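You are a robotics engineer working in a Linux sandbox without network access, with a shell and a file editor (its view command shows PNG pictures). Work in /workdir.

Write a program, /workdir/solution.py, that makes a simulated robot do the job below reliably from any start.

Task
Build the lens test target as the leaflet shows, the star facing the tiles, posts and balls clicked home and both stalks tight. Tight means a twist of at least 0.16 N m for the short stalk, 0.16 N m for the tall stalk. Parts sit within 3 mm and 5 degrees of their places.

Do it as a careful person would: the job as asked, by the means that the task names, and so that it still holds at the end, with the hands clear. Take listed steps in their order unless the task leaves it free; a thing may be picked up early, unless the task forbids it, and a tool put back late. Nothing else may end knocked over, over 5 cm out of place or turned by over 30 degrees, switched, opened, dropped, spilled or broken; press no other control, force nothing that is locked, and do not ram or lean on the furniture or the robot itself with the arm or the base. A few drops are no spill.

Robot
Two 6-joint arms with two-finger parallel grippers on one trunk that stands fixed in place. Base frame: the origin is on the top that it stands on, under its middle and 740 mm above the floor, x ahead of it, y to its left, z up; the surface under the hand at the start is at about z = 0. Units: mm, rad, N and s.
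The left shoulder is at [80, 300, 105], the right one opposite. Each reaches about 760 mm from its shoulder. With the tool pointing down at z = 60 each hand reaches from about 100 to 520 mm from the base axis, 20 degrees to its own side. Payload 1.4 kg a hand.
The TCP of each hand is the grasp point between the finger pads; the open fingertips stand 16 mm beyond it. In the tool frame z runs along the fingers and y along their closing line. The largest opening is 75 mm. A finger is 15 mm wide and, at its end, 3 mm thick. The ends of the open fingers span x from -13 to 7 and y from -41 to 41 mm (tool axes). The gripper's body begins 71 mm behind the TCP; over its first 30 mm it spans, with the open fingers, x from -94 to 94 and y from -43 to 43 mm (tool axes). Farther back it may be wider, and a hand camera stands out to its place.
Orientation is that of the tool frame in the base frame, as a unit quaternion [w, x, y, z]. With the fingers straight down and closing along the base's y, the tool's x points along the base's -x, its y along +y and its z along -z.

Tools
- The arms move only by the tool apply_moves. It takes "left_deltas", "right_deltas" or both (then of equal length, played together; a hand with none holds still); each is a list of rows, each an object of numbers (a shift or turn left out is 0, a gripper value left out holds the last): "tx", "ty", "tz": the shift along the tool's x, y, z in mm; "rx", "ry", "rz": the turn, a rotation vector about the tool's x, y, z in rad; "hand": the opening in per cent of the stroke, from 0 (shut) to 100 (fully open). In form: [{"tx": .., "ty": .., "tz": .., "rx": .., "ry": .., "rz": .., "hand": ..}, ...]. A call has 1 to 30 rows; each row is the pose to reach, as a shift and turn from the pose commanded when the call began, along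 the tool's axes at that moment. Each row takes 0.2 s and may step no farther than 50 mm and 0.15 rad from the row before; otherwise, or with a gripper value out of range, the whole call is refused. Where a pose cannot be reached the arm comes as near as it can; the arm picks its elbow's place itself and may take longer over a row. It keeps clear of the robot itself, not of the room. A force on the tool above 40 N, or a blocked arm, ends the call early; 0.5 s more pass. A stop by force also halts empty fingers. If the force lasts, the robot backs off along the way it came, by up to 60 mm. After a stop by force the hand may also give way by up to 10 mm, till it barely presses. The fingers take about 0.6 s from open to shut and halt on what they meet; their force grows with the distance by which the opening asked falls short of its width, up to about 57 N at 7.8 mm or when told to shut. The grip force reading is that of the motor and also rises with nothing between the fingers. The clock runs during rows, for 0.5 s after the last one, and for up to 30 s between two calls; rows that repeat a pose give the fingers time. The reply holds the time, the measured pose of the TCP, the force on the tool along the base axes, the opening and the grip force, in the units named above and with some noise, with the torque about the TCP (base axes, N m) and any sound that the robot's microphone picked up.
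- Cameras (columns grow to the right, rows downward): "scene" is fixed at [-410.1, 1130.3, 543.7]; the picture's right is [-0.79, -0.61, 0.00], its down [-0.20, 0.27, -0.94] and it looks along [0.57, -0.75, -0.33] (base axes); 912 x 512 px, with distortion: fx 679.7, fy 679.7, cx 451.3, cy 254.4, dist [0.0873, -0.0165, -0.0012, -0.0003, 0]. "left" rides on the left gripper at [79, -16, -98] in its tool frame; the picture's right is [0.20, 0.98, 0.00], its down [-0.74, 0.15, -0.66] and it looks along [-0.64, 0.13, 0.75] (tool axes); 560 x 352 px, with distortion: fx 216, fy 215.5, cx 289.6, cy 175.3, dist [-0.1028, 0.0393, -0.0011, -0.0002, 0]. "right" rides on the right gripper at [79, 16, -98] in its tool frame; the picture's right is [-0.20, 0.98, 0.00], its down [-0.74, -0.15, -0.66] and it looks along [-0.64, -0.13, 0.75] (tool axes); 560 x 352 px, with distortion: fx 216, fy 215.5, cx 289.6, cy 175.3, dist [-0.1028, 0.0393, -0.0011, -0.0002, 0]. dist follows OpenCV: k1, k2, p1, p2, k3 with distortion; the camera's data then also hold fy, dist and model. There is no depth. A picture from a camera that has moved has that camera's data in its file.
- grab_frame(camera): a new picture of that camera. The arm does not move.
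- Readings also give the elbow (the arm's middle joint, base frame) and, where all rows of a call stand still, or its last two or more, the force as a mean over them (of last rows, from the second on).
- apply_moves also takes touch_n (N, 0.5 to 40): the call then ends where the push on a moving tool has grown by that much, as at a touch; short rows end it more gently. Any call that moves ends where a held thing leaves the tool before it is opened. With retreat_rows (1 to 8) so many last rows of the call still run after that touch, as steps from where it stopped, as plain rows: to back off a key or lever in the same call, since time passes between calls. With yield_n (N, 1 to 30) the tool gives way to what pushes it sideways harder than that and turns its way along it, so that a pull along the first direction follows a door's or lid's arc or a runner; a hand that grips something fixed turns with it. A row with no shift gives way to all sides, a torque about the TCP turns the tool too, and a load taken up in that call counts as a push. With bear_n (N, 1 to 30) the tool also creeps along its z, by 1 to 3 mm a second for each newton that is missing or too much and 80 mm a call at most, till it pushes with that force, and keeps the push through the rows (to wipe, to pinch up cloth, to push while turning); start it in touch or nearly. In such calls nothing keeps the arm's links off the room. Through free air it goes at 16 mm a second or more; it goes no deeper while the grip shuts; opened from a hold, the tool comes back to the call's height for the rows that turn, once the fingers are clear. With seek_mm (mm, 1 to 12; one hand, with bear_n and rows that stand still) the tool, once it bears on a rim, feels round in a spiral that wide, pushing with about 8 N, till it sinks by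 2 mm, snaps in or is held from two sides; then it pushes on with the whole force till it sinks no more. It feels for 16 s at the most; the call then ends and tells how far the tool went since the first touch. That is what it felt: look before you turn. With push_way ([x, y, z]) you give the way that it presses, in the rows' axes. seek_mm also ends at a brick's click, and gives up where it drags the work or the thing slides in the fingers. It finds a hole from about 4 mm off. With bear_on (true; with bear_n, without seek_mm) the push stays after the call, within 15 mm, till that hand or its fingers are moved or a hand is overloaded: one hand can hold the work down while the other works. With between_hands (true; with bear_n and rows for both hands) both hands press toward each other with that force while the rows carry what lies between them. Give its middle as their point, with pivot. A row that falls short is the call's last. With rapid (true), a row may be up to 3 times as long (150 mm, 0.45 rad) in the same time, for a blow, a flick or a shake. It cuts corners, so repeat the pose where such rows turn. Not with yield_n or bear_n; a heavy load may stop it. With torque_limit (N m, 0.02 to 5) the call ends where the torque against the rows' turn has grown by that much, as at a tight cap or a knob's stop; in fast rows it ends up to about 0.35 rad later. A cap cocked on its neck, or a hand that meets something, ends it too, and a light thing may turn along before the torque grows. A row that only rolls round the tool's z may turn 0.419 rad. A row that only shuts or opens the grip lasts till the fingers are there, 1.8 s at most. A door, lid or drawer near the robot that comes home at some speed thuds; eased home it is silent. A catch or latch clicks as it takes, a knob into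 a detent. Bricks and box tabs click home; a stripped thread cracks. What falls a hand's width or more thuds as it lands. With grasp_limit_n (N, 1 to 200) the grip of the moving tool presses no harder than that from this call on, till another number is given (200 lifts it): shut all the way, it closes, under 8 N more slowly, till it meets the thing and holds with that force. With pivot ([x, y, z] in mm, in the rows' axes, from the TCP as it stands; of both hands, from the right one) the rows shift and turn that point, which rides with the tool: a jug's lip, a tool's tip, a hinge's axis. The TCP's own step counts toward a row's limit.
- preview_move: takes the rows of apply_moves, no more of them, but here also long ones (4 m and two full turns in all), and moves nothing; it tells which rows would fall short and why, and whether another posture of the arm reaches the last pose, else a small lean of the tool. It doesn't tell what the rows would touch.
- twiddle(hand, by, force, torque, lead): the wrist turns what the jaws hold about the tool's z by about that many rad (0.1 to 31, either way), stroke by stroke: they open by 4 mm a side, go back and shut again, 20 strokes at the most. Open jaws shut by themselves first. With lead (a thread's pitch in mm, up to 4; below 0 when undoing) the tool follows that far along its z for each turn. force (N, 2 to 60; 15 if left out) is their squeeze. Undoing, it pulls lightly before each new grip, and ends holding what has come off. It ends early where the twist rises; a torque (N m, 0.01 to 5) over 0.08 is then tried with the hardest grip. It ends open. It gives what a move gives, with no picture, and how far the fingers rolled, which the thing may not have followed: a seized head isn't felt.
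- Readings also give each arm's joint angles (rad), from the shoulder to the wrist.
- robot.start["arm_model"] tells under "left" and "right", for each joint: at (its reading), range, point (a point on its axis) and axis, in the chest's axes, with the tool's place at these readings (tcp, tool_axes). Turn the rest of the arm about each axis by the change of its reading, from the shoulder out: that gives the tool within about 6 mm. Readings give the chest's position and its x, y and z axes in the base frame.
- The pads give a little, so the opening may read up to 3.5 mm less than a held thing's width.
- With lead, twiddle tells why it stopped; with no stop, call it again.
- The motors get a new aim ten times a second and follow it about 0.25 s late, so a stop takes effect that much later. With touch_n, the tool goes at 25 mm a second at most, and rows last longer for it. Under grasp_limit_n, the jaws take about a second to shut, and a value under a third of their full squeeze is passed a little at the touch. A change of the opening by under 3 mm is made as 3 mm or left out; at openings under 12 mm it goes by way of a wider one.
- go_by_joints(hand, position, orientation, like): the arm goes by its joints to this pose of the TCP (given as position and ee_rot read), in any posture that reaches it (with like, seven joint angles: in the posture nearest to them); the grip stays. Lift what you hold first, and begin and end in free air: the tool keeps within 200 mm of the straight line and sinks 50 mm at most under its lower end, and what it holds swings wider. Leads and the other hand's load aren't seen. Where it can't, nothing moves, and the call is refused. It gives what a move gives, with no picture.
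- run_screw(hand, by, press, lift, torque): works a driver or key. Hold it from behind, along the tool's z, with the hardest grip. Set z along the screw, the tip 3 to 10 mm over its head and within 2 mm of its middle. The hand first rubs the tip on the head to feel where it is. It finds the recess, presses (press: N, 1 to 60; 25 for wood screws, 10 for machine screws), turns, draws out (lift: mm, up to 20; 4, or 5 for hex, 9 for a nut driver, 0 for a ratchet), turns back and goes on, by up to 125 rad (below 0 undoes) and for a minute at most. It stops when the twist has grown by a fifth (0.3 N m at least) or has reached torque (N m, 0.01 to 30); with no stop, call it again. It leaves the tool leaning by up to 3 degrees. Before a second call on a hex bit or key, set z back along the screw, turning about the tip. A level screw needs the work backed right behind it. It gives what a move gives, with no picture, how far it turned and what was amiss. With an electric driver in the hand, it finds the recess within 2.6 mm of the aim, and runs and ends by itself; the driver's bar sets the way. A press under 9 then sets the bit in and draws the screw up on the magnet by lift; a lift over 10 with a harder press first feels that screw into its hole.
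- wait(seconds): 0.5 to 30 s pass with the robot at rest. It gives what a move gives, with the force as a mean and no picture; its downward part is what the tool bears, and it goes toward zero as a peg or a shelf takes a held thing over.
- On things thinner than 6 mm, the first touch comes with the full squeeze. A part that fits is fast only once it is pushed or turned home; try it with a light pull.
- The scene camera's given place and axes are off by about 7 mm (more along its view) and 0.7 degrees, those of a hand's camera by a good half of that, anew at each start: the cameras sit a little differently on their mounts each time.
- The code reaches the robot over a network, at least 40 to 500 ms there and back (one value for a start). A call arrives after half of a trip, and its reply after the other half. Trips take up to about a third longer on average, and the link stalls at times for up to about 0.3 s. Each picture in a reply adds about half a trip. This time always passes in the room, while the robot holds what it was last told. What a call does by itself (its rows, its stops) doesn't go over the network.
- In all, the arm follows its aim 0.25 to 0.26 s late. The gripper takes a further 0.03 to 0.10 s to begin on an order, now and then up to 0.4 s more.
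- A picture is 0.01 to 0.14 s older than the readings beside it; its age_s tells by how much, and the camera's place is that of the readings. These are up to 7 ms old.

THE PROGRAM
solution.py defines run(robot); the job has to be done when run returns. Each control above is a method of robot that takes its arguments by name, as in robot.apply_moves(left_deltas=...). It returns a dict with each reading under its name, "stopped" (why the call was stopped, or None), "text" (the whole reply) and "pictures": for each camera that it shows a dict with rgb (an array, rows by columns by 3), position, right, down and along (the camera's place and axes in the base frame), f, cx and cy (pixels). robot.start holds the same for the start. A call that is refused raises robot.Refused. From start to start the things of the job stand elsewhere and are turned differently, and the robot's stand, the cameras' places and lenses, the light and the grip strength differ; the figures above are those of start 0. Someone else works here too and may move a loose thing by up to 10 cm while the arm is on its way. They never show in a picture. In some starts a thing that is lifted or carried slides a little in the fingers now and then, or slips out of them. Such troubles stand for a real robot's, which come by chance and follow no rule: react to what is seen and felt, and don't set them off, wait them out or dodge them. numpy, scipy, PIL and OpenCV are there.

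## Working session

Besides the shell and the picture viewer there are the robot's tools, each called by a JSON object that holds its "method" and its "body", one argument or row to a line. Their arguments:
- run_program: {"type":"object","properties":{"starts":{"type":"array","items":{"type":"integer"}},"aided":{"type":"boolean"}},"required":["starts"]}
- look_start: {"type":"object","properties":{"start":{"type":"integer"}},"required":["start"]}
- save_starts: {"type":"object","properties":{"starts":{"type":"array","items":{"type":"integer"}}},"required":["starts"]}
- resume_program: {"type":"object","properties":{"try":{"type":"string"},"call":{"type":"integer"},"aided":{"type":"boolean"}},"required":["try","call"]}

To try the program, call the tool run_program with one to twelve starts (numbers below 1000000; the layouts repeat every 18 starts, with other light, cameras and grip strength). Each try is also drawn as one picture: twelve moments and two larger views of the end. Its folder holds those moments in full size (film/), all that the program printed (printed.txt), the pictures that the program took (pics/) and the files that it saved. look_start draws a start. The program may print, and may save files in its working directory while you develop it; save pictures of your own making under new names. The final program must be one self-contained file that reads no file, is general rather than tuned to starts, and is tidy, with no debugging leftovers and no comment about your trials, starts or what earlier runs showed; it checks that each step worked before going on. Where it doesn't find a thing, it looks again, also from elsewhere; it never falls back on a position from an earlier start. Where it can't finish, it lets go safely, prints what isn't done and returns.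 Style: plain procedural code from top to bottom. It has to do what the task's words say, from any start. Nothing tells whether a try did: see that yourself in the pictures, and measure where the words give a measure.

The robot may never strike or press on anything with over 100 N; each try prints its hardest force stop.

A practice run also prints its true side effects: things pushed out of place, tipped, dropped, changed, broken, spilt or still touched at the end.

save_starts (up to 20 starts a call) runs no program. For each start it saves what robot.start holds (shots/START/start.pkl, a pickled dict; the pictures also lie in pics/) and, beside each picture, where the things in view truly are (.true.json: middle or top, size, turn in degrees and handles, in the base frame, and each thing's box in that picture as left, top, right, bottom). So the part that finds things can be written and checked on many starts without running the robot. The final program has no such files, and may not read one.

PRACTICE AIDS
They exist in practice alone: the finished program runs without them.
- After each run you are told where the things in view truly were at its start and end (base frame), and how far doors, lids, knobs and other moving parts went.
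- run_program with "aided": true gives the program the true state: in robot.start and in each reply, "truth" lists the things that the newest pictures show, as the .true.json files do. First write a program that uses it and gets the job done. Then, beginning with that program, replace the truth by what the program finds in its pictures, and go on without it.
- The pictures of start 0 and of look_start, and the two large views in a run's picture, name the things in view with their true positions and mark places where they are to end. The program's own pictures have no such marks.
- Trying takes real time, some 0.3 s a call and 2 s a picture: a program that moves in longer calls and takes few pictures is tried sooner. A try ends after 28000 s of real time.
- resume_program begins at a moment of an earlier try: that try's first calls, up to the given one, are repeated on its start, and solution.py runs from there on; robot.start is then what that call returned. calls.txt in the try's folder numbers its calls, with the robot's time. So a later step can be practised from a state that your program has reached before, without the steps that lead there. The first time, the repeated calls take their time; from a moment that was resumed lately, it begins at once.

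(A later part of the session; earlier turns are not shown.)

```bash
cd /workdir/src; cat 76_find.py 84_take.py 90_run.py
```

```text
FINDING_ORDER = ("post", "chart", "ramp", "rail", "tile", "stalk", "ball")
TABLE_LOW, TABLE_HIGH = np.array([-30, -780]), np.array([600, 780])
CONVINCING = 0.35


def credible(part, result):
    """Bare steel looks much like the mat and the chart shows little from above, so less is asked of them.
    Clear edges make up for a doubtful colour."""
    return result.score > {"post": 0.12, "chart": 0.15}.get(part.kind, 0.2) or result.support > 0.65 and result.colour > 0.1


def settled(world, part, at):
    """A fitted pose, levelled if it nearly lies in one of the part's ways, and put on the floor unless it lies on something else."""
    centre = pose(part.form.centre)
    for rest in part.rests:
        up = at[:3, :3] @ rest[2, :3]
        if part.form.round_z:
            up = unit(at[:3, 2] * rest[2, 2] + unit(EZ - at[:3, 2] * at[2, 2]) * np.hypot(*rest[2, :2]))
        if np.linalg.norm(up - EZ) * part.form.radius < 2.5:
            at = pose((at @ centre)[:3, 3], swing(up, EZ) @ at[:3, :3]) @ inverse(centre)
    spheres = part_spheres(part.form, at)
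    rise = (floor_at(world, spheres[:, :3]) - spheres[:, 2] + spheres[:, 3]).max()
    propped = rise < -5 and room(spheres[None, :, :3], spheres[:, 3], known_things(world, part)[1:])[0] < 3
    return at if propped else shifted(at, rise * EZ)


def best_find(world, part, groups, views):
    """The best of the fits from groups of candidate poses."""
    best = Record(score=0.0, support=0.0)
    for starts in groups:
        best = max(best, appraise(world, part, starts, views, slack=2.5, rounds=4), key=lambda result: result.score)
        if best.score > 0.55:
            break
    return best


def search_area(world, middle, reach):
    """The corners of what lies on the table and in the workplace, within reach of a place."""
    return (np.max([middle - reach, TABLE_LOW, world.mat[:2, 3] - WORKPLACE], 0),
            np.min([middle + reach, TABLE_HIGH, world.mat[:2, 3] + WORKPLACE], 0))


def search(world, parts, views, middle=np.zeros(2), reach=2000):
    """Looks in the views, within reach of a place on the table, for those of the parts that have no pose.
    The clearest finds claim their places first. Of a part that is not found, it notes what looked most like it."""
    low, high = search_area(world, middle, reach)
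    for least, kind in itertools.product((CONVINCING, 0)[len(parts) == 1:], FINDING_ORDER):
        alike = [part for part in parts if part.kind == kind and part.at is None]
        chart = tint_map(world, views, low, high, known_things(world)) if alike and kind != "post" else None
        finds = [(part, best_find(world, part, candidates(chart, part) if chart else post_candidates(world, views, low, high), views))
                 for part in alike]
        for part, result in sorted(finds, key=lambda pair: -pair[1].score):
            part.hint = result.at[:3, 3] if result.score else None
            good = result.score > max(least, 0.25 * (kind == "post")) and credible(part, result)
            if good and is_vacant(part.form, result.at, loose_things(world)):
                part.at, part.score = squared(world, part, settled(world, part, result.at)), result.score
            trace("found", part.name, result.score, result.score and result.at[:3, 3], part.at is not None)  # dev


def search_plate(world, part, views):
    """Looks for a part on the plate. As both may have the same colour, the places are ranked by their edges alone."""
    form, grid, others = part.form, carry(world.base, level_grid(5, BASE.low, BASE.high).reshape(-1, 3)), known_things(world)[1:]
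    images = [np.minimum(tints(view, screens=others)[..., 3:], 0.04) for view in views]
    poses = [spin(EZ, yaw) @ resting(form, rest) for rest in part.rests for yaw in np.arange(0, 2 * np.pi, 9 / form.radius)]
    scores, starts = np.zeros((len(poses), len(grid))), []
    for at, row in zip(poses, scores) if len(views) > 1 else ():
        edges = [carry(at, outline(form, at, view.at[:3, 3] - world.base[:3, 3], view.lens[0])[0]) for view in views]
        row += mean_seen(np.vstack([tints_at(view, image, grid + edge[::1 + len(edge) // 30, None])[..., 0]
                                    for view, image, edge in zip(views, images, edges)]), 15)
        spheres = part_spheres(form, at)
        row *= room(grid[:, None] + spheres[:, :3], spheres[:, 3], others, 1) > -3
    while len(starts) < 12 and scores.any():
        which, cell = np.unravel_index(scores.argmax(), scores.shape)
        starts.append(shifted(poses[which], grid[cell]))
        scores[:, np.linalg.norm(grid - grid[cell], axis=1) < 12] = 0
    result = appraise(world, part, starts, views, belief((6, 6, 2.5), (5, 5, 15)))
    trace("plate", part.name, result.score, result.support, result.score and result.at[:3, 3])  # dev
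    if result.support > 0.55 and result.score > 0.13:
        part.at, part.score = result.at, max(result.score, 0.6 * result.support)


def search_fallen(world, part, views, middle=np.zeros(2), reach=2000):
    """Looks for the chart where it lies or leans, by its outline alone. It is taken to lie face down."""
    slab = Record(form=shape([block((-12, 12), (-79, 79), (0, 102), colour="card")]), rests=spin(EY, np.array([-90]) * DEG))
    chart = tint_map(world, views, *search_area(world, middle, reach), [(LEAFLET, world.mat)])
    blank, screens, best = shape(CHART.solids), known_things(world), Record(support=0.0)
    for at, *_ in candidates(chart, slab):
        near = best_views(world, views, blank, at, screens, 6)
        for spread in (1, 1, 0.6, 0.3):
            steps = world.dice.normal(size=(24, 6)) * spread * [10, 10, 14, 18 * DEG, 18 * DEG, 8 * DEG]
            starts = nudge(at @ pose(blank.centre), steps) @ pose(-blank.centre)
            result = fits(blank, [at, *starts], near, (14, 10, 7, 5, 3, 2), belief(30, 30), None, screens)
            at = result.at
            trace("fallen", result.support, result.count, carry(at, blank.centre), at[:3, 0], at[:3, 1])  # dev
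        best = max(best, result, key=lambda result: result.support)
    if best.support > 0.4:
        part.at, part.score = max(best.at @ FLIPS, key=lambda at: at[2, 0]), best.support - 0.2
        for view in views: trace("fell", view=view, items=[(part.form, part.at)])  # dev


def holder_pose(world, part):
    return world.mat @ pose([*HOLDER_PLACES[part.name], MAT.high[2]])


def in_holder(world, part, place):
    return part.name in HOLDER_PLACES and np.linalg.norm(holder_pose(world, part)[:2, 3] - place[:2]) < 12


def squared(world, part, at):
    """A part in its holder may lean, but stands square with it."""
    return pose(at[:3, 3], swing(EZ, at[:3, 2]) @ world.mat[:3, :3]) if in_holder(world, part, at[:3, 3]) and tilt(at) < 0.3 else at


def find_in_holders(world, parts, views):
    """The posts and the chart are first looked for in their holders on the mat, unless they were carried off."""
    held = [part for part in parts if part.name in HOLDER_PLACES and (part.last is None or in_holder(world, part, part.last))]
    for part in held:
        part.at = holder_pose(world, part)
    for part in held:
        result = appraise(world, part, [part.at @ spin(EY, lean * DEG) for lean in (-3, 3)], views, belief((3, 3, 1), 2), rounds=1)
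        part.at, part.score = squared(world, part, result.at) if credible(part, result) else None, result.score
        trace("found", part.name, result.score, result.support, result.score and result.at[:3, 3])  # dev


def better_find(best, part):
    """The better of an earlier find and the part's present pose, which is cleared for the next search."""
    found, part.at = Record(at=part.at, score=part.score), None
    return found if found.at is not None and found.score > best.score else best


def find(world, part):
    """Looks for a part round where it last was, all over the table, closely at what looked most like it, and on the plate.
    It looks further after a doubtful find, the more so if the hand has missed the part before, and keeps the best."""
    best, enough = Record(at=None, score=0.0), CONVINCING * (1 + (len(part.shunned) > 1))
    for number, stage in enumerate(("last", "hint", "table", "hint", "plate", "last", "table", "hint")):
        place = {"last": part.last, "hint": part.hint, "plate": world.base[:3, 3], "table": np.zeros(3)}[stage]
        if place is None or best.score > (enough if number < 5 else 0):
            continue
        if stage == "table":
            views, area = [view for arm in world.arms.values() for view in tour(world, arm, 0.12)], ()
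        else:
            middle = np.clip(place[:2], TABLE_LOW + 60, TABLE_HIGH - 60)
            views, area = look_round(world, np.r_[middle, BASE_TOP]), (middle, 200)
        if len(views) > 1:
            part.at = None
            _keep(world, part, views, area)  # dev
            find_in_holders(world, [part], views)
            best = better_find(best, part)
            if best.score < enough:
                search(world, [part], views, *area)
                best = better_find(best, part)
            if best.score < enough and part.kind == "chart":
                search_fallen(world, part, views, *area)
                best = better_find(best, part)
            elif best.score < enough and floor_at(world, place) == BASE_TOP:
                search_plate(world, part, views)
                best = better_find(best, part)
            part.at = best.at
        trace("FIND", part.name, stage, len(views), best.score, best.at is not None and best.at[:3, 3])  # dev
    part.at, part.lost = best.at, False
    if part.at is None:
        raise Failed(f"the {part.name} is nowhere to be seen")


def floors_of(world):
    return [(TABLE, np.eye(4)), (MAT, world.mat), (HOLDERS, world.mat), (BASE, world.base)]


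def take_stock(world, views):
    """Calibrates on the first views, and finds the base and the parts in them."""
    for arm in world.arms.values():
        measure_mount(arm, [view for view in views if view.hand == arm.name])
    for view in views:
        aim_view(world.arms[view.hand], view)
    calibrate_on_base(world, views)
    find_in_holders(world, world.parts, views)
    resight(world, views)
    search(world, world.parts, views)
    world.floors = floors_of(world)
    world.fixtures = world.trunk + [(LEAFLET, world.mat), (OUTSKIRTS, world.mat)]


def take_stock_again(world, views):
    """Calibrates anew on more views, and mends the parts' poses by them."""
    resight(world, views)
    for part in world.parts:
        if part.at is not None and part.name not in HOLDER_PLACES:
            result = appraise(world, part, [part.at], views)
            trace("again", part.name, result.score, result.score and gap(result.at, part.at) / [1, 1, 1, DEG, DEG, DEG])  # dev
            part.at = settled(world, part, result.at) if credible(part, result) else None
    find_in_holders(world, world.parts, views)
    search(world, world.parts, views)
# ---------------------------------------------------------------- taking a part

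def spot_again(world, arm, part, loose):
    """Fits a part in a new close view and, if it lies loose, makes sure that it still is where it was.
    Of a part that has been found a second time, clear edges are enough."""
    view, prior = snap(world, arm), belief((2, 2, 0.6), (1, 1, 6)) if loose else belief(1.2, 1)
    starts = [shifted(part.at, aside * tool_now(arm)[:3, 1]) for aside in (0, -4, 4)]
    result = appraise(world, part, starts, [view], prior, 0.01, rounds=1)
    trace("spot", part.name, result.score, result.score and result.support, result.score and gap(result.at, part.at) / [1, 1, 1, DEG, DEG, DEG], view=view, items=[(part.form, getattr(result, "at", part.at))])  # dev
    if loose and result.support < 0.72:
        starts = shifted(part.at, np.vstack([ring(7, 0, count=6), ring(14, 0, count=12)]))
        nearby = appraise(world, part, starts, [view], belief((4, 4, 0.6), (1, 1, 15)), 0.01)
        if nearby.support > max(0.6, result.support + 0.15):
            part.at, part.lost, part.shunned = settled(world, part, nearby.at), False, part.shunned[:-1]
            raise Failed(f"the {part.name} lies a little aside")
    clear = credible(part, result) or len(part.shunned) > 1 and result.support > 0.45
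    if clear and np.linalg.norm(carry(result.at, part.form.centre) - carry(part.at, part.form.centre)) < 9:
        part.at = squared(world, part, nearest_alike(part, result.at, part.at))
    elif loose:
        raise Failed(f"the {part.name} is not where it was")


def pinch(world, arm, tool, width, name, back=STANDOFF, more=2.5):
    """Takes the open fingers straight on to a tool pose and shuts them on something so wide, or a little more. Else they draw back.
    The joints' friction can feel like a touch, so the hand goes on after one for as long as it gets further."""
    opening = arm.width
    glide(world, arm, backed(tool, 24))
    settle(world, arm, backed(tool, 24), 1.6)
    left, stalls = 24, 0
    while left > 2.5 and stalls < 2:
        touched = glide(world, arm, tool, 5, touch_n=12)["stopped"]
        left, before = (inverse(tool_now(arm)) @ tool)[2, 3] if touched else 0, left
        stalls += left > before - 2
    if left < 4:
        settle(world, arm, tool, 1.6)
    if left < 4 and np.linalg.norm(gap(tool, tool_now(arm))[:3]) < 7:
        set_fingers(world, arm, 0)
        if max(width - 4.5, 1) < arm.width < width + more:
            return
        set_fingers(world, arm, max(opening, arm.width + RELEASE_GAP))
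    glide(world, arm, backed(tool, back))
    raise Failed(f"the fingers did not get the {name}")


def grip_part(world, part, plan, loose):
    """Goes to a part, looks at it and shuts the fingers on it.
    If that fails, the part counts as lost and the grip is shunned from then on."""
    arm, tool, part.last, part.lost = plan.arm, part.at @ plan.grip, part.at[:3, 3], True
    part.shunned.append((arm.name, tool))
    travel(world, arm, joints_for(arm, backed(tool, plan.standoff))[0], plan.opening)
    spot_again(world, arm, part, loose)
    tool = part.at @ plan.grip
    pinch(world, arm, tool, plan.width, part.name, plan.standoff, 14 if loose and part.kind == "chart" else 2.5)
    part.shunned.pop()
    grasp = pose(-(inverse(tool) @ tool_now(arm))[:3, 3] * [1, 0, 1]) @ spin(EY, -gap(inverse(tool) @ tool_now(arm), np.eye(4))[4])
    arm.load, arm.held_width, part.at, part.lost = part, min(arm.width, plan.width), None, False
    arm.grasp = arm.taken = grasp @ plan.grasp


def check_hold(world, arm, witnesses=()):
    fit_held(world, arm, [snap(world, one) for one in (arm, *witnesses)], tool_now(arm))
    arm.taken = arm.grasp


def let_go(world, arm, back=30):
    """Opens the fingers a little and draws them back off the part. Gives the pose in which it was left."""
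    at = held_pose(arm)
    set_fingers(world, arm, arm.width + 1 + RELEASE_GAP)
    arm.load = None
    glide(world, arm, backed(tool_now(arm), back))
    return at


def lift(world, arm):
    """Lifts the gripped part. If it jams in its holder, the hand yields to where it has been pulled, and tries again."""
    part, height = arm.load, tool_now(arm)[2, 3] + LIFT
    for _ in range(4):
        drive_to(world, arm, shifted(tool_now(arm), (height - tool_now(arm)[2, 3]) * EZ), 9)
        if tool_now(arm)[2, 3] > height - 10:
            return
        trace("JAM", arm.force, height - tool_now(arm)[2, 3])  # dev
        drive_to(world, arm, shifted(tool_now(arm), np.clip(0.3 * arm.force * [1, 1, 0], -2, 2) - 3 * EZ), 9)
    part.at, part.lost = let_go(world, arm), True
    raise Failed(f"the {part.name} did not come along")


def take(world, part, plan):
    """Grips a part and lifts it. If it has slid or swung down in the fingers, it goes on up till it hangs free."""
    arm = plan.arm
    park(world, world.arms[OTHER[arm.name]])
    grip_part(world, part, plan, tilt(part.at) > 0.3 or not in_holder(world, part, part.at[:3, 3]))
    lift(world, arm)
    for _ in range(6):
        check_hold(world, arm)
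        spheres = part_spheres(part.form, held_pose(arm))
        trace("lifted", room(spheres[:, :3], spheres[:, 3], world.floors + loose_things(world)), arm.width)  # dev
        if room(spheres[:, :3], spheres[:, 3], world.floors + loose_things(world)) > 1:
            break
        drive(world, arm, displaced(arm, arm.aim, LIFT * EZ), 4)


def holding(arm):
    """The present grip, as a list of one."""
    return Record(at=inverse(arm.grasp)[None], width=np.array([arm.width + 1]), cost=0, ease=2.5)


def carry_to(world, arm, at):
    travel(world, arm, joints_for(arm, at @ inverse(arm.grasp))[0])


def new_meeting(world, giver):
    """A hand-over from the present grip: if it can be, to a grip with which the other hand can seat the part."""
    part, calm = giver.load, at_rest(world)
    costs = np.minimum(seat_costs(calm, calm.arms[OTHER[giver.name]], part, part.grips)[0], 20 + part.grips.cost)
    passing = best_meeting(calm, part, calm.arms[giver.name], holding(giver), costs[None], np.inf)
    if passing is None:
        raise Failed(f"the other hand cannot take the {part.name}")
    return passing


def read_chart(world, arm):
    """Shows the held chart to the other hand's camera, face by face, till its print tells how it sits in the fingers."""
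    part, other, calm = arm.load, world.arms[OTHER[arm.name]], at_rest(world)
    for flip in FLIPS[[0, 2, 1, 3]]:
        eye = flip @ FACE @ pose(220 * EZ) @ spin(EX, np.pi - 18 * DEG) @ inverse(other.mount)
        at = meeting(calm, part, (calm.arms[arm.name], calm.arms[other.name]), (inverse(arm.grasp), eye))[1]
        if at is None:
            continue
        park(world, other)
        carry_to(world, arm, at)
        travel(world, other, joints_for(other, at @ eye)[0], 13)
        views = [snap(world, other)]
        results = [fit_print(views, held_pose(arm) @ way, known_things(world)) for way in FLIPS]
        best = max(filter(None, results), key=lambda result: result.support, default=None)
        trace("read", [r and round(r.support, 2) for r in results], view=views[0], items=[(CHART, best.at if best else held_pose(arm))])  # dev
        if best and best.support > 0.6:
            arm.grasp = arm.taken = inverse(tool_now(arm)) @ best.at
            return
    raise Failed("the star chart's print is not to be seen")


def hand_over(world, giver, passing):
    """Passes what one hand holds to the other."""
    part, taker = giver.load, world.arms[OTHER[giver.name]]
    park(world, taker)
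    carry_to(world, giver, passing.at)
    check_hold(world, giver)
    part.at = nearest_alike(part, held_pose(giver), passing.at)
    tool, width = part.grips.at[passing.second], part.grips.width[passing.second]
    try:
        grip_part(world, part, Record(arm=taker, grip=tool, grasp=inverse(tool), width=width, opening=width + WIDE_GAP,
                                      standoff=standoff(part, tool)), False)
    finally:
        part.at = None
    let_go(world, giver, standoff(part, inverse(giver.grasp)))
    park(world, giver)
    check_hold(world, taker)
    return taker


# ---------------------------------------------------------------- the job

FASTENINGS = {"post": push_home, "ball": push_home, "stalk": tighten}


def holder_of(world, part):
    return next((arm for arm in world.arms.values() if arm.load is part), None)


def move_part(world, part):
    """Takes a part one stage on: into its seat, or to where it can be gripped for that.
    A part that is still held after a mishap gets a new grip: the chart from the other hand, any other on the table."""
    for arm in world.arms.values():
        calibrate(arm)
    arm, spot = holder_of(world, part), None
    afresh = arm is not None
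    if not afresh:
        if part.at is None or part.lost:
            find(world, part)
        plan = plan_for(world, part)
        trace("PLAN", part.name, plan.arm.name, plan.cost, "spot" if plan.spot is not None else "meet" if plan.passing else "direct", plan.grip[:3, 3], plan.grip[:3, 2])  # dev
        take(world, part, plan)
        arm, spot, afresh = hand_over(world, plan.arm, plan.passing) if plan.passing else plan.arm, plan.spot, plan.askew
    elif part.kind == "chart":
        read_chart(world, arm)
        arm, afresh = hand_over(world, arm, new_meeting(world, arm)), False
    (cost,), (seat,) = seat_costs(at_rest(world), arm, part, holding(arm))
    park(world, world.arms[OTHER[arm.name]])
    if afresh or spot is not None or not np.isfinite(cost):
        if part.kind != "chart":
            set_down(world, arm, spot)
        return
    (screw_on if part.kind == "stalk" else insert)(world, arm, seat)
    let_go(world, arm)
    part.placed, part.at, part.lost = True, nearest_alike(part, world.base @ part.seat, seat), False
    if not part.fast:
        views = [snap(world, one) for one in world.arms.values() if one is arm or not is_parked(one)]
        anchor_views(world, views)
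        check_seated(world, part, views)


def build_in(world, part):
    """Puts a part in its place and makes it fast, starting over after each mishap."""
    for _ in range(14):
        _save(world, part.name)  # dev
        try:
            if world.astray and not holder_of(world, part):
                find_base(world)
            if not part.placed:
                move_part(world, part)
            if part.placed and not part.fast and part.kind in FASTENINGS:
                FASTENINGS[part.kind](world, part)
            if part.placed:
                return
        except world.mishaps as trouble:
            print(f"While working on the {part.name}: {trouble}.")
            trace("TROUBLE", part.name, trouble)  # dev
    raise Failed(f"the {part.name} could not be put in")


def survey(world):
    """Finds the base and the parts."""
    raise_hands(world)
    views = [view for arm in world.arms.values() for view in tour(world, arm)]
    park(world, world.arms["right"])
    take_stock(world, views)
    take_stock_again(world, views + [view for hand in ("right", "left") for view in study_base(world, world.arms[hand])])
    for part in world.parts:
        with contextlib.suppress(Failed):
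            if part.at is None:
                find(world, part)


def stand_clear(world):
    """Puts down whatever the hands still hold and parks both arms."""
    for arm in world.arms.values():
        with contextlib.suppress(*world.mishaps):
            if arm.load:
                set_down(world, arm, None)
        with contextlib.suppress(*world.mishaps):
            park(world, arm)


def inspect(world):
    """Looks at the finished target from all round, and tells whether the parts that only rest in it are still there."""
    views = look_round(world, carry(world.base, 30 * EZ))
    anchor_views(world, views)
    for part in world.parts:
        if not part.fast:
            with contextlib.suppress(Failed):
                check_seated(world, part, views)
    return all(part.placed for part in world.parts)


def run(robot):
    """Builds the target part by part, looks it over, and says what is not done."""
    world = new_world(robot)
    try:
        survey(world)
        for _ in range(2):
            for part in world.parts:
                build_in(world, part)
            if inspect(world):
                break
    except world.mishaps as trouble:
        print(f"Stopped: {trouble}.")
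    stand_clear(world)
    missing = [part.name for part in world.parts if not part.placed or part.kind in FASTENINGS and not part.fast]
    print("Not done: " + ", ".join(missing) + "." if missing else "The lens test target is built.")
```

```bash
cd /workdir/src; cat 80_plan.py; cat ../dev/t_full.py ../dev/t_common.py
```

```text
# ---------------------------------------------------------------- choosing grips

# For each kind of part: how far above its seat it first meets the base or what stands on it.
ENTRY = {"tile": POCKET, "post": SOCKET_HEIGHT, "chart": POST_HEIGHT - GROOVE_FOOT, "rail": 13, "ramp": POCKET,
         "stalk": STUD_HEIGHT, "ball": 9}
HOVER, LIFT, STANDOFF = 12.0, 25.0, 40.0
LOOSE_GAP, WIDE_GAP, NARROW_GAP, RELEASE_GAP = 22.0, 16.0, 8.0, 7.0
CHART_DROPS, SCOOP_OPENING = (0, 15, 30, 45), 22.0
# The cost of putting a part down just anywhere, to plan afresh from there.
DETOUR = 25.0


def pinches(azimuths, width, points, pitches, cost=0.0):
    """Grips that close across z on each point (x, y, z, how far along the fingers it lies, cost).
    At azimuth 0 they close along y; the fingers are pitched from straight down by each angle."""
    grips = []
    for azimuth, point, pitch, flip in itertools.product(azimuths, points, pitches, (0, np.pi)):
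        rot = turn(azimuth * DEG * EZ) @ turn(pitch * DEG * EY) @ DOWN @ turn(flip * EZ)
        grips.append((pose(point[:3], rot) @ pose([1, 0, -point[3]]), width, cost + point[4] + (pitch / 70) ** 2))
    return grips


def wedge_pinches():
    """Grips for a ramp that lies on its side, across its foot and its slope so far from where these would meet.
    The fingers' straight or slanted edges bear on them at full length."""
    half = SLOPE_ANGLE / 2
    middle = pose((-SLOPE[2, 3] / np.tan(SLOPE_ANGLE), 0, 0), turn(-half * EY))
    edges = pose((-6, 0, -3)), pose((-14.7, 0, -3)) @ spin(EZ, np.pi) @ spin(EY, -41.5 * DEG)
    return [(middle @ spin(EX, side * np.pi / 2) @ pose(far * EX) @ edge, 2 * far * np.tan(half), 2 + (95 - far) / 20)
            for side in (1, -1) for far in (65, 80, 95) for edge in edges]


def grip_list(part):
    """The ways to grip a part, each a tool pose in its frame, a width and a cost."""
    steep = range(-90, 91, 15)
    if part.kind == "tile":
        return pinches((0, 90), 27.9, [(0, 0, 14.5, 11, 0), (0, 0, 12.5, 11, 0.3), (0, 0, 16, 10.5, 0.3)], range(-40, 41, 10))
    if part.kind == "post":
        points = [(0, 0, z, along, 0.3 * (z > 100) + (along - 3) / 5) for z in (108, 90, 70, 50) for along in (3, 11)]
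        return pinches((0,), 19.8, points, steep, 0.2) + pinches((90,), 16, points, steep)
    if part.kind == "chart":
        points = [(0, y, z, 5, (y / 70) ** 2 + (90 - z) / 80) for y in range(-66, 67, 22) for z in (90, 70, 50, 25)]
        return pinches((90,), 4, points, range(-110, 111, 10))
    if part.kind == "rail":
        points = [(0, y, z, 11, (y / 50) ** 2 + (z - 7) / 4) for y in range(-66, 67, 22) for z in (7, 9.5)]
        return pinches((90,), 20, points, range(-70, 71, 10))
    if part.kind == "ramp":
        points = [(10, 0, 28, 5, 0), (25, 0, 38, 5, 0.2), (-5, 0, 22, 7, 0.3), (36, 0, 46, 7, 0.8), (-25, 0, 15, 9, 0.8)]
        return pinches((0,), 35.8, points, range(-180, 180, 15)) + wedge_pinches()
    if part.kind == "stalk":
        top, across = part.form.high[2] - 9, [side * angle for side in (1, -1) for angle in range(30, 141, 10)]
        return (pinches((0, 90), 12.9, [(0, 0, z, 5, abs(top - 13 - z) / 30) for z in np.arange(top - 13, 31, -15)], (0,))
                + pinches((0,), 12.9, [(0, 0, z, along, (along - 8) / 8) for z in (29, top - 9) for along in (8, 11.5)], across)
                + pinches((0,), FOOT_WIDTH, [(0, 0, 7, 7, 0)], across))
    return pinches((0,), 37.9, [(0, 0, BALL_MIDDLE, 4, 0), (0, 0, BALL_MIDDLE, 9, 0.3)], range(-90, 91, 10))


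def grips_of(part):
    """The part's grips as arrays: tool pose in the part's frame, width and cost."""
    if not hasattr(part, "grips"):
        at, width, cost = (np.array(column) for column in zip(*grip_list(part)))
        keep = room(carry(at, BODY_SPHERES[:, :3]), BODY_SPHERES[:, 3], [(part.form, np.eye(4))]) > 8
        part.grips = Record(at=at[keep], width=width[keep], cost=cost[keep], ease=0.0)
    return part.grips


def backed(tool, distance):
    return tool @ pose(-distance * EZ)


def turned_alike(part, at):
    """The poses in which the part fills the same place."""
    return at @ spin(EZ, np.arange(part.turns) * 2 * np.pi / part.turns)


def strain(world, arm, part, stations, openings, ease=0.0):
    """The cost of visiting each row of tool poses at its opening; inf where that is impossible.
    With ease, so many mm less room are asked for."""
    joints, margin = joints_for(arm, stations)
    margin = margin.min(1)
    cost = np.where(margin > 0.04 - 0.015 * ease, 3 * np.clip(1 - margin / 0.25, 0, 1) ** 2, np.inf)
    others = obstacles_for(world, arm, part)[len(world.floors):]
    berth, wide = arm_shapes(world.arms[OTHER[arm.name]], BERTH), hand_spheres(arm.name, STROKE)
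    zones = [(KEEP_OFF, pose(arm_foot(hand))) for hand in SIDE]

    def batches():
        for opening in np.unique(openings):
            rows = np.flatnonzero(np.isfinite(cost) & (openings == opening))
            for first in range(0, len(rows), 100):
                yield rows[first:first + 100], hand_spheres(arm.name, opening)

    for rows, spheres in batches():
        low = room(carry(stations[rows, 0], spheres[:, :3]), spheres[:, 3] + 7 * (spheres[:, 3] > 10), world.floors, 4)
        cost[rows] += np.where(low > 0.3 - ease, 0.8 * (1 - low / 4) ** 2, np.inf)
    for rows, spheres in batches():
        side = arm_room(arm, joints[rows], spheres, others, 12).min(1)
        cost[rows] += np.where(side > 1 - ease / 2, 4 * (1 - side / 12) ** 3, np.inf)
        cost[rows] -= room(carry(stations[rows], spheres[:, :3]), spheres[:, 3], berth, 0).min(1).clip(-12) / 2
        cost[rows] += (12 - room(carry(stations[rows], wide[:, :3]), wide[:, 3], zones, 12).min(1)) ** 2 / 24
    return cost


def cheapest(costs, poses):
    """For each grip, the least of its costs over several poses, and that pose."""
    best = costs.argmin(0)
    return costs[best, np.arange(costs.shape[1])], poses[best]


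def pick_poses(world, part, at, loosely):
    """The poses that grips may assume for a part that lies so, and their costs. Closing fingers true up a slight twist."""
    if part.form.round_z and tilt(at) < 0.3:
        return turned_alike(part, at)[::2], 0
    if part.form.round_z:
        at = at @ spin(EZ, np.arctan2(-at[2, 1], -at[2, 0]))
    if part.kind == "chart":
        return at @ spin(EY, np.array([0, -2, -4]) * DEG), np.array([0, 0.5, 1.5])
    if not loosely:
        return at[None], 0
    most, middle = (0.9, BALL_MIDDLE * EZ) if part.kind == "ball" else (0.6, part.form.centre)
    shares = np.linspace(0.15, 1, 80)
    return at @ pose(middle, turn(most * shares[:, None] * unit(world.dice.normal(size=(80, 3))))) @ pose(-middle), 7 * shares ** 2


def shunning(arm, part, tools):
    """The cost of tool poses for being like those in which the hand has missed the part."""
    return sum(4 * np.exp(-((gap(tools, tool) / [40, 40, 40, 0.4, 0.4, 0.4]) ** 2).sum(1))
               for hand, tool in part.shunned if hand == arm.name)


def pick_costs(world, arm, part, at, spare, loosely=False):
    """For each grip: the cost of taking the part with the fingers so much wider than it, and the pose that this assumes."""
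    grips, (poses, extra) = grips_of(part), pick_poses(world, part, at, loosely)
    tools = (poses[:, None] @ grips.at).reshape(-1, 4, 4)
    stations = np.stack([tools, backed(tools, 15), backed(tools, STANDOFF), shifted(tools, LIFT * EZ)], 1)
    costs = strain(world, arm, part, stations, np.tile(grips.width + spare, len(poses)))
    costs += 6 * tools[:, 2, 1] ** 2 + 0.5 * (1 + tools[:, 2, 2]) + (spare < WIDE_GAP) + shunning(arm, part, tools)
    return cheapest(costs.reshape(len(poses), -1) + np.reshape(extra, (-1, 1)), poses)


def put_costs(world, arm, part, grips, poses, hover):
    """For each of the poses and each grip: the cost of lowering the part there from so high, and leaving it."""
    tools = (poses[:, None] @ grips.at).reshape(-1, 4, 4)
    hover = np.repeat(hover * np.ones(len(poses)), len(grips.at))[:, None] * EZ
    stations = np.stack([tools, shifted(tools, hover / 2), shifted(tools, hover), backed(tools, 30)], 1)
    return strain(world, arm, part, stations, np.tile(grips.width + RELEASE_GAP, len(poses)), grips.ease).reshape(len(poses), -1)


def seat_costs(world, arm, part, grips):
    """For each grip: the cost of seating the part, and the pose in which it is let go.
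    A stalk also needs room to turn, and a ball's neck should be in the camera's clear sight."""
    seats, drops = turned_alike(part, world.base @ part.seat), np.array(CHART_DROPS if part.kind == "chart" else [0])
    seats = shifted(seats, drops[:, None] * EZ)
    usable = (grips.at[:, 2, 2] < -0.99) | (part.kind != "stalk")
    costs = np.full((len(seats), len(usable)), np.inf)
    if usable.any():
        chosen = Record(at=grips.at[usable], width=grips.width[usable], ease=grips.ease)
        costs[:, usable] = put_costs(world, arm, part, chosen, seats, ENTRY[part.kind] + HOVER - drops)
    if part.kind == "stalk":
        costs = costs + sum(np.roll(costs, turns, 0).clip(0, 2) for turns in (1, 2, 3))
    if part.kind == "ball":
        cameras = carry(seats[:, None] @ grips.at, arm.mount[:3, 3])[..., None, :]
        sights = cameras + np.linspace(0, 0.7, 6)[:, None] * (seats[0, :3, 3] + HOVER * EZ - cameras)
        costs = costs + 3 - room(sights, np.linspace(35, 8, 6), loose_things(world, part), 9).clip(0) / 3
        costs = costs + np.interp(unit(carry(grips.at, arm.mount[:3, 3]) - BALL_MIDDLE * EZ)[:, 2], (0.6, 0.87), (0, 5))
    return cheapest(costs + drops[:, None] / 12 + grips.cost, seats)


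def free_spots(world, part, rest):
    """Poses on the open mat or table in which the part could be put down, in random order."""
    others, lying = world.fixtures + known_things(world, part), resting(part.form, rest)
    for _ in range(1500):
        place = np.r_[world.dice.uniform((150, -450), (480, 450)), 0]
        at = pose(place + floor_at(world, place) * EZ, turn(world.dice.uniform(0, 2 * np.pi) * EZ)) @ lying
        spheres = part_spheres(part.form, at)
        round_it = (spheres[:, None, :3] + ring(8, 0, count=4)).reshape(-1, 3)
        if np.ptp(floor_at(world, round_it)) == 0 and room(spheres[None, :, :3], spheres[:, 3], others)[0] > 20:
            yield at


def standoff(part, grip):
    """How far a hand has to draw back from a grip to be clear of the part."""
    backs = np.arange(STANDOFF, 131, 10)
    fingertips = carry(backed(grip, backs[:, None]), FINGER_SPHERES[:, :3])
    return backs[np.argmax(room(fingertips, FINGER_SPHERES[:, 3], [(part.form, np.eye(4))], 12))]


def hands_apart(arms, grips, widths):
    """The gap between two hands at two grips of a part, also while they come and go."""
    hands = [hand_spheres(arm.name, width + WIDE_GAP) for arm, width in zip(arms, widths)]
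    near, far = ([carry(backed(grip, back), hand[:, :3]) for hand, grip in zip(hands, grips)] for back in (0, 25))
    return min((cdist(one, two) - hands[0][:, 3:] - hands[1][:, 3]).min() for one, two in (near, (near[0], far[1]), (far[0], near[1])))


def meeting(world, part, arms, grips):
    """A pose in the air in which one hand can pass the part on to the other, and its cost."""
    places = world.dice.uniform((200, -150, 170), (400, 150, 330), (4000, 3))
    poses = pose(places, Rotation.random(len(places), random_state=world.dice).as_matrix()) @ pose(-part.form.centre)
    solved = [joints_for(arm, np.stack([poses @ grip, backed(poses @ grip, standoff(part, grip))], 1)) for arm, grip in zip(arms, grips)]
    margin = np.min([margins.min(1) for _, margins in solved], 0)
    for index in np.argsort(-margin)[:min(12, (margin > 0.1).sum())]:
        rows = [joints[index] for joints, _ in solved]
        gaps = [arm_room(arm, joints, hand_spheres(arm.name, 40, (part.form, inverse(grip))), obstacles_for(world, arm, part)[:-2])
                for arm, joints, grip in zip(arms, rows, grips)]
        if np.min(gaps) >= 25 and cdist(*[link_centres(arm.name, joints[0]) for arm, joints in zip(arms, rows)]).min() > 150:
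            return 3 * np.clip(1 - margin[index] / 0.25, 0, 1) ** 2, poses[index]
    return np.inf, None


def best_meeting(world, part, giver, firsts, totals, bound):
    """The cheapest hand-over that costs less than a bound, if any. totals: the costs of each first grip with each of the part's."""
    arms, best = (giver, world.arms[OTHER[giver.name]]), Record(cost=bound, at=None)
    tries = 16
    for first, second in zip(*np.unravel_index(np.argsort(totals, None)[:2500], totals.shape)):
        if not totals[first, second] < best.cost or not tries:
            break
        grips = (firsts.at[first], part.grips.at[second])
        clear = hands_apart(arms, grips, (firsts.width[first], part.grips.width[second]))
        if clear > 8:
            cost, at = meeting(world, part, arms, grips)
            cost, tries = cost + totals[first, second] + max(0, 20 - clear) / 6, tries - 1
            if cost < best.cost:
                best = Record(cost=cost, at=at, first=first, second=second)
    return best if best.at is not None else None


def best_way(world, part, loosely):
    """The cheapest way to take a part: straight to its seat, by the other hand, or by a spot on the table.
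    Any part but a ball sits askew in a loose grip, and then goes by the table."""
    arms, grips, spares = list(world.arms.values()), grips_of(part), (LOOSE_GAP,) if loosely else (WIDE_GAP, NARROW_GAP)
    picks = [[pick_costs(world, arm, part, part.at, spare, loosely) for spare in spares] for arm in arms]
    costs = np.array([[cost for cost, _ in row] for row in picks])
    takes, seats = costs.min(1), np.array([seat_costs(world, arm, part, grips)[0] for arm in arms])
    askew = loosely and part.kind != "ball"

    def way(cost, which, grip, spot=None, passing=None):
        spare = costs[which, :, grip].argmin()
        twist = inverse(part.at) @ picks[which][spare][1][grip]
        return Record(cost=cost, arm=arms[which], grip=twist @ grips.at[grip], width=grips.width[grip],
                      opening=grips.width[grip] + spares[spare], standoff=STANDOFF, spot=spot, passing=passing, askew=askew,
                      grasp=inverse(twist @ grips.at[grip] if part.kind == "ball" else grips.at[grip]))

    def lowest(totals):
        return (totals.min(), *np.unravel_index(totals.argmin(), totals.shape))

    best = way(*lowest(takes + (DETOUR if askew else seats.clip(None, DETOUR))))
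    for which in () if loosely or part.kind in ("tile", "ball") else range(2):
        totals = (takes[which] + grips.cost / 2)[:, None] + seats[1 - which] + 3.5
        passing = best_meeting(world, part, arms[which], grips, totals, best.cost)
        best = way(passing.cost, which, passing.first, passing=passing) if passing else best
    for at in itertools.islice(free_spots(world, part, part.rests[0]), 0 if part.kind == "chart" else 30):
        if best.cost < takes.min() + 6:
            break
        rests = np.array([pick_costs(world, arm, part, at, WIDE_GAP)[0] for arm in arms])
        cost, which, grip = lowest(takes + rests + grips.cost + 4 + (rests + seats).min())
        if cost < best.cost:
            best = way(cost, which, grip, spot=at)
    return best


def scoop_way(world, part):
    """The cheapest way to reach under an edge of the fallen chart, where that stands off the floor.
    The fingers come at a slant, the lower one close under the edge; the chart swings in line with them as it is lifted."""
    edge = CHART.point[(np.abs(CHART.point[:, 1:] - CHART.centre[1:]) > (78, 50)).any(1)]
    points = [(0, y, z, 4, np.hypot(y, z - 51) / 40) for y in np.linspace(-76, 76, 9) for z in np.linspace(3, 99, 7)
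              if abs(y) > 75 or abs(z - 51) > 47]
    grips = np.array([grip[0] for grip in pinches((90,), 4, points, range(-180, 180, 15))])
    inner, outer = (np.abs(carry(grips, (-1, 0, z))[:, 1:] - CHART.centre[1:]) - (79, 51) for z in (15, -2))
    grips, slants = grips[(inner.max(1) < -8) & (outer.max(1) > 0)], np.arange(0, 45, 8)[:, None] * DEG
    upward = np.sign(grips[:, 0, 1] * part.at[2, 0])
    comings = grips @ pose(np.multiply.outer(0 * upward, EY) + EZ, turn(np.multiply.outer(slants * upward, EX)))
    comings = (comings @ pose(np.multiply.outer(upward * (SCOOP_OPENING / 2 - 4), EY) - EZ)).reshape(-1, 4, 4)
    clear = room(carry(inverse(comings), edge), np.zeros(len(edge)), [(fingers("left", SCOOP_OPENING), np.eye(4))], 2) > 0.5
    tools, grips = part.at @ comings[clear], np.tile(grips, (len(slants), 1, 1))[clear]
    stations = np.stack([tools, backed(tools, 15), backed(tools, STANDOFF), shifted(tools, LIFT * EZ)], 1)
    costs = np.array([strain(world, arm, part, stations, np.full(len(tools), SCOOP_OPENING)) + shunning(arm, part, tools)
                      for arm in world.arms.values()])
    costs += 4 * np.abs(comings[clear, 0, 2]) + np.linalg.norm(grips[:, :3, 3] - CHART.centre, axis=1) / 40
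    which, best = np.unravel_index(costs.argmin(), costs.shape)
    trace("scoop", len(clear), clear.sum(), np.isfinite(costs).sum(1), costs.min(), comings[clear][best, :3, 2], tools[best, :3, 3], tools[best, :3, 2])  # dev
    return Record(cost=costs.min(), arm=list(world.arms.values())[which], grip=comings[clear][best], grasp=inverse(grips[best]),
                  width=4, opening=SCOOP_OPENING, standoff=STANDOFF, spot=None, passing=None, askew=True)


def at_rest(world):
    """The world as it is when both arms are parked."""
    arms = {hand: Record(**dict(vars(arm), joints=mirrored(hand, PARKED))) for hand, arm in world.arms.items()}
    return Record(**dict(vars(world), arms=arms))


def plan_for(world, part):
    """The way to take a part; with a loose grip only if no true one is good."""
    fallen = part.kind == "chart" and not (tilt(part.at) < 0.3 and in_holder(world, part, part.at[:3, 3]))
    plan = scoop_way(at_rest(world), part) if fallen else best_way(at_rest(world), part, False)
    for enough in () if part.kind in ("chart", "rail") else (14, 18, 22, 26):
        if plan.cost > enough:
            plan = min(plan, best_way(at_rest(world), part, True), key=lambda way: way.cost)
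    if not np.isfinite(plan.cost):
        part.lost, part.last = True, part.at[:3, 3]
        raise Failed(f"no grip reaches the {part.name}")
    plan.arm = world.arms[plan.arm.name]
    return plan
import traceback as _tb
_run,_survey,_new_world,_build_in=run,survey,new_world,build_in
def run(robot):
    global survey,new_world,build_in
    robot=_Proxy(robot)
    def new_world(robot):
        _W[0]=_load(_CFG['resume'],robot) if _CFG.get('resume') else _new_world(robot)
        return _W[0]
    if _CFG.get('resume'): survey=lambda world: None
    def build_in(world,part):
        k=world.parts.index(part)
        if k>_CFG.get('upto',99): raise Failed('enough')
        if k in _CFG.get('parts',range(18)) and not (part.placed and (part.fast or part.kind not in FASTENINGS)):
            if getattr(part,'given_up',0): return
            try: _build_in(world,part)
            except Failed as e:
                if not _CFG.get('drop') or part.kind in('post','chart','stalk') or holder_of(world,part): raise
                print('GIVEN UP',e);part.given_up=1
    try: _run(robot)
    except Exception:
        trace(_tb.format_exc().replace('\n','\n%d '%_N[0]));print('CRASH',_tb.format_exc()[-200:])
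    _save(_W[0],'end')
_send=send;_DROP=[None]
def send(world,arm,path,opening=None,start=None,**options):
    if _DROP[0] is None:
        seed=int(abs(world.robot.start['right_position'][2]*1000+world.robot.start['left_position'][2]*77)) if 'right_position' in world.robot.start else 1
        rng=np.random.default_rng(seed+_CFG.get('seed',0));_DROP[0]=[[g[rng.integers(len(g))] for g in _CFG.get('drop',[])],rng]
    names,rng=_DROP[0];part=arm.load
    if part and world.parts.index(part) in names and start is None and len(path)>6 and not options:
        names.remove(world.parts.index(part));tools=arm_chain(arm.name,np.asarray(path))[0][:,:3,3]
        k=int(np.clip(np.searchsorted(np.maximum.accumulate(np.linalg.norm(tools-tools[0],axis=1)),rng.uniform(0,_CFG.get('far',110))),1,len(path)-1))
        local=inverse(arm_chain(arm.name,arm.joints)[0])@arm_chain(arm.name,np.asarray(path)[:k+3])[0]
        rows=[dict(zip(ROW_KEYS,s.tolist()),hand=0 if i<k-1 else min(100,100*(arm.width+14)/STROKE)) for i,s in enumerate(gap(local,np.eye(4)))]
        note(world,world.robot.apply_moves(**{arm.name+'_deltas':rows}));print('DROP',part.name);trace('DROP',part.name,tools[k])
        return _send(world,arm,[arm.joints]*4,0)
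    return _send(world,arm,path,opening,start,**options)
import pickle as _pk, time as _tm, os as _os, json as _js
_log = open('trace.txt', 'w'); _N = [0, 0]
def _fmt(a):
    if isinstance(a, (float, np.floating)): return '%.2f' % a
    if isinstance(a, np.ndarray): return '[' + ' '.join('%.1f' % x for x in a.ravel()) + ']'
    return str(a)
def trace(*a, view=None, items=()):
    tag = ''
    if view is not None:
        _N[1] += 1; tag = ' <v%d>' % _N[1]; _os.makedirs('v', exist_ok=True)
        d = {k: x for k, x in vars(view).items() if k not in ('tint', 'screens', 'blockers')}
        names = {id(BASE): 'BASE'}; names.update({id(p.form): p.name for p in _W[0].parts})
        _pk.dump((d, view.screens[0][1], [(names.get(id(f), f), at) for f, at in items]), open('v/%d.pkl' % _N[1], 'wb'))
    _log.write('%d ' % _N[0] + ' '.join(map(_fmt, a)) + tag + '\n'); _log.flush()
class _Proxy:
    def __init__(s, r): s._r = r; s.start = r.start; s.Refused = r.Refused; s.f = open('replies.txt', 'w'); s.p = open('calls.pkl', 'wb')
    def __getattr__(s, k):
        def call(**kw):
            t = _tm.time(); r = getattr(s._r, k)(**kw); _N[0] += 1
            _pk.dump((_N[0], k, kw, {a: b for a, b in r.items() if a != 'pictures'}), s.p); s.p.flush()
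            opt = {a: b for a, b in kw.items() if not a.endswith('deltas')}
            s.f.write('#%d %s %s (%.1fs real)\n%s\n' % (_N[0], k, opt, _tm.time() - t, r['text'])); s.f.flush()
            extra = [l for l in r['text'].splitlines() if not l.startswith(('clock', 'left_', 'right_', 'chest'))]
            if k != 'grab_frame':
                h = 'left' if 'left_deltas' in kw or kw.get('hand') == 'left' else 'right'
                if opt or r['stopped'] or len(extra) > 1: trace('   >', k, opt, 'F', np.array(r[h + '_force']), 'w', r[h + '_width'], '|'.join(extra)[:330])
            return r
        return call
_W = [None]
def _save(world, tag):
    r, m = world.robot, world.mishaps; world.robot = world.mishaps = None; _os.makedirs('w', exist_ok=True)
    _pk.dump((world, _N[0]), open('w/%d.pkl' % _N[0], 'wb')); world.robot, world.mishaps = r, m; trace('== saved', tag)
def _renew(world):
    olds = {p.name: p for p in world.parts}; world.parts = []
    for new in new_parts():
        old = olds[new.name]; keep = {k: getattr(old, k) for k in ('at', 'placed', 'last', 'hint', 'lost', 'fast', 'shunned') if hasattr(old, k)}
        keep.setdefault('fast', old.placed and old.kind in FASTENINGS)
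        old.__dict__.pop('grips', None); old.__dict__.update(vars(new), **keep); world.parts.append(old); grips_of(old)
    for arm in world.arms.values(): arm.balks = getattr(arm, 'balks', 0)
    world.astray = getattr(world, 'astray', False)
    world.mat = getattr(world, 'mat', world.base); world.snaps = getattr(world, 'snaps', 0)
    world.trunk = [(POLE, np.eye(4))] + [(PEDESTAL, pose(arm_foot(hand))) for hand in SIDE]
    world.floors = [(TABLE, np.eye(4)), (MAT, world.mat), (HOLDERS, world.mat), (BASE, world.base)]
    world.fixtures = world.trunk + [(LEAFLET, world.mat), (OUTSKIRTS, world.mat)]
    return world
def _load(path, robot):
    world, n = _pk.load(open(path, 'rb')); world.robot = robot; world.mishaps = (Failed, robot.Refused, ValueError); _N[0] = n; _renew(world)
    for arm in world.arms.values(): arm.joints = read_joints(arm.name, robot.start) if 'left_position' in robot.start else arm.joints
    return world
_CFG = _js.load(open('/workdir/dev/cfg.json')) if _os.path.exists('/workdir/dev/cfg.json') else {}
def _keep(world, part, views, area):
    if part.kind != 'chart': return
    r, m = world.robot, world.mishaps; world.robot = world.mishaps = None; _os.makedirs('k', exist_ok=True)
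    _pk.dump((world, views, area), open('k/%d.pkl' % _N[0], 'wb')); world.robot, world.mishaps = r, m
```

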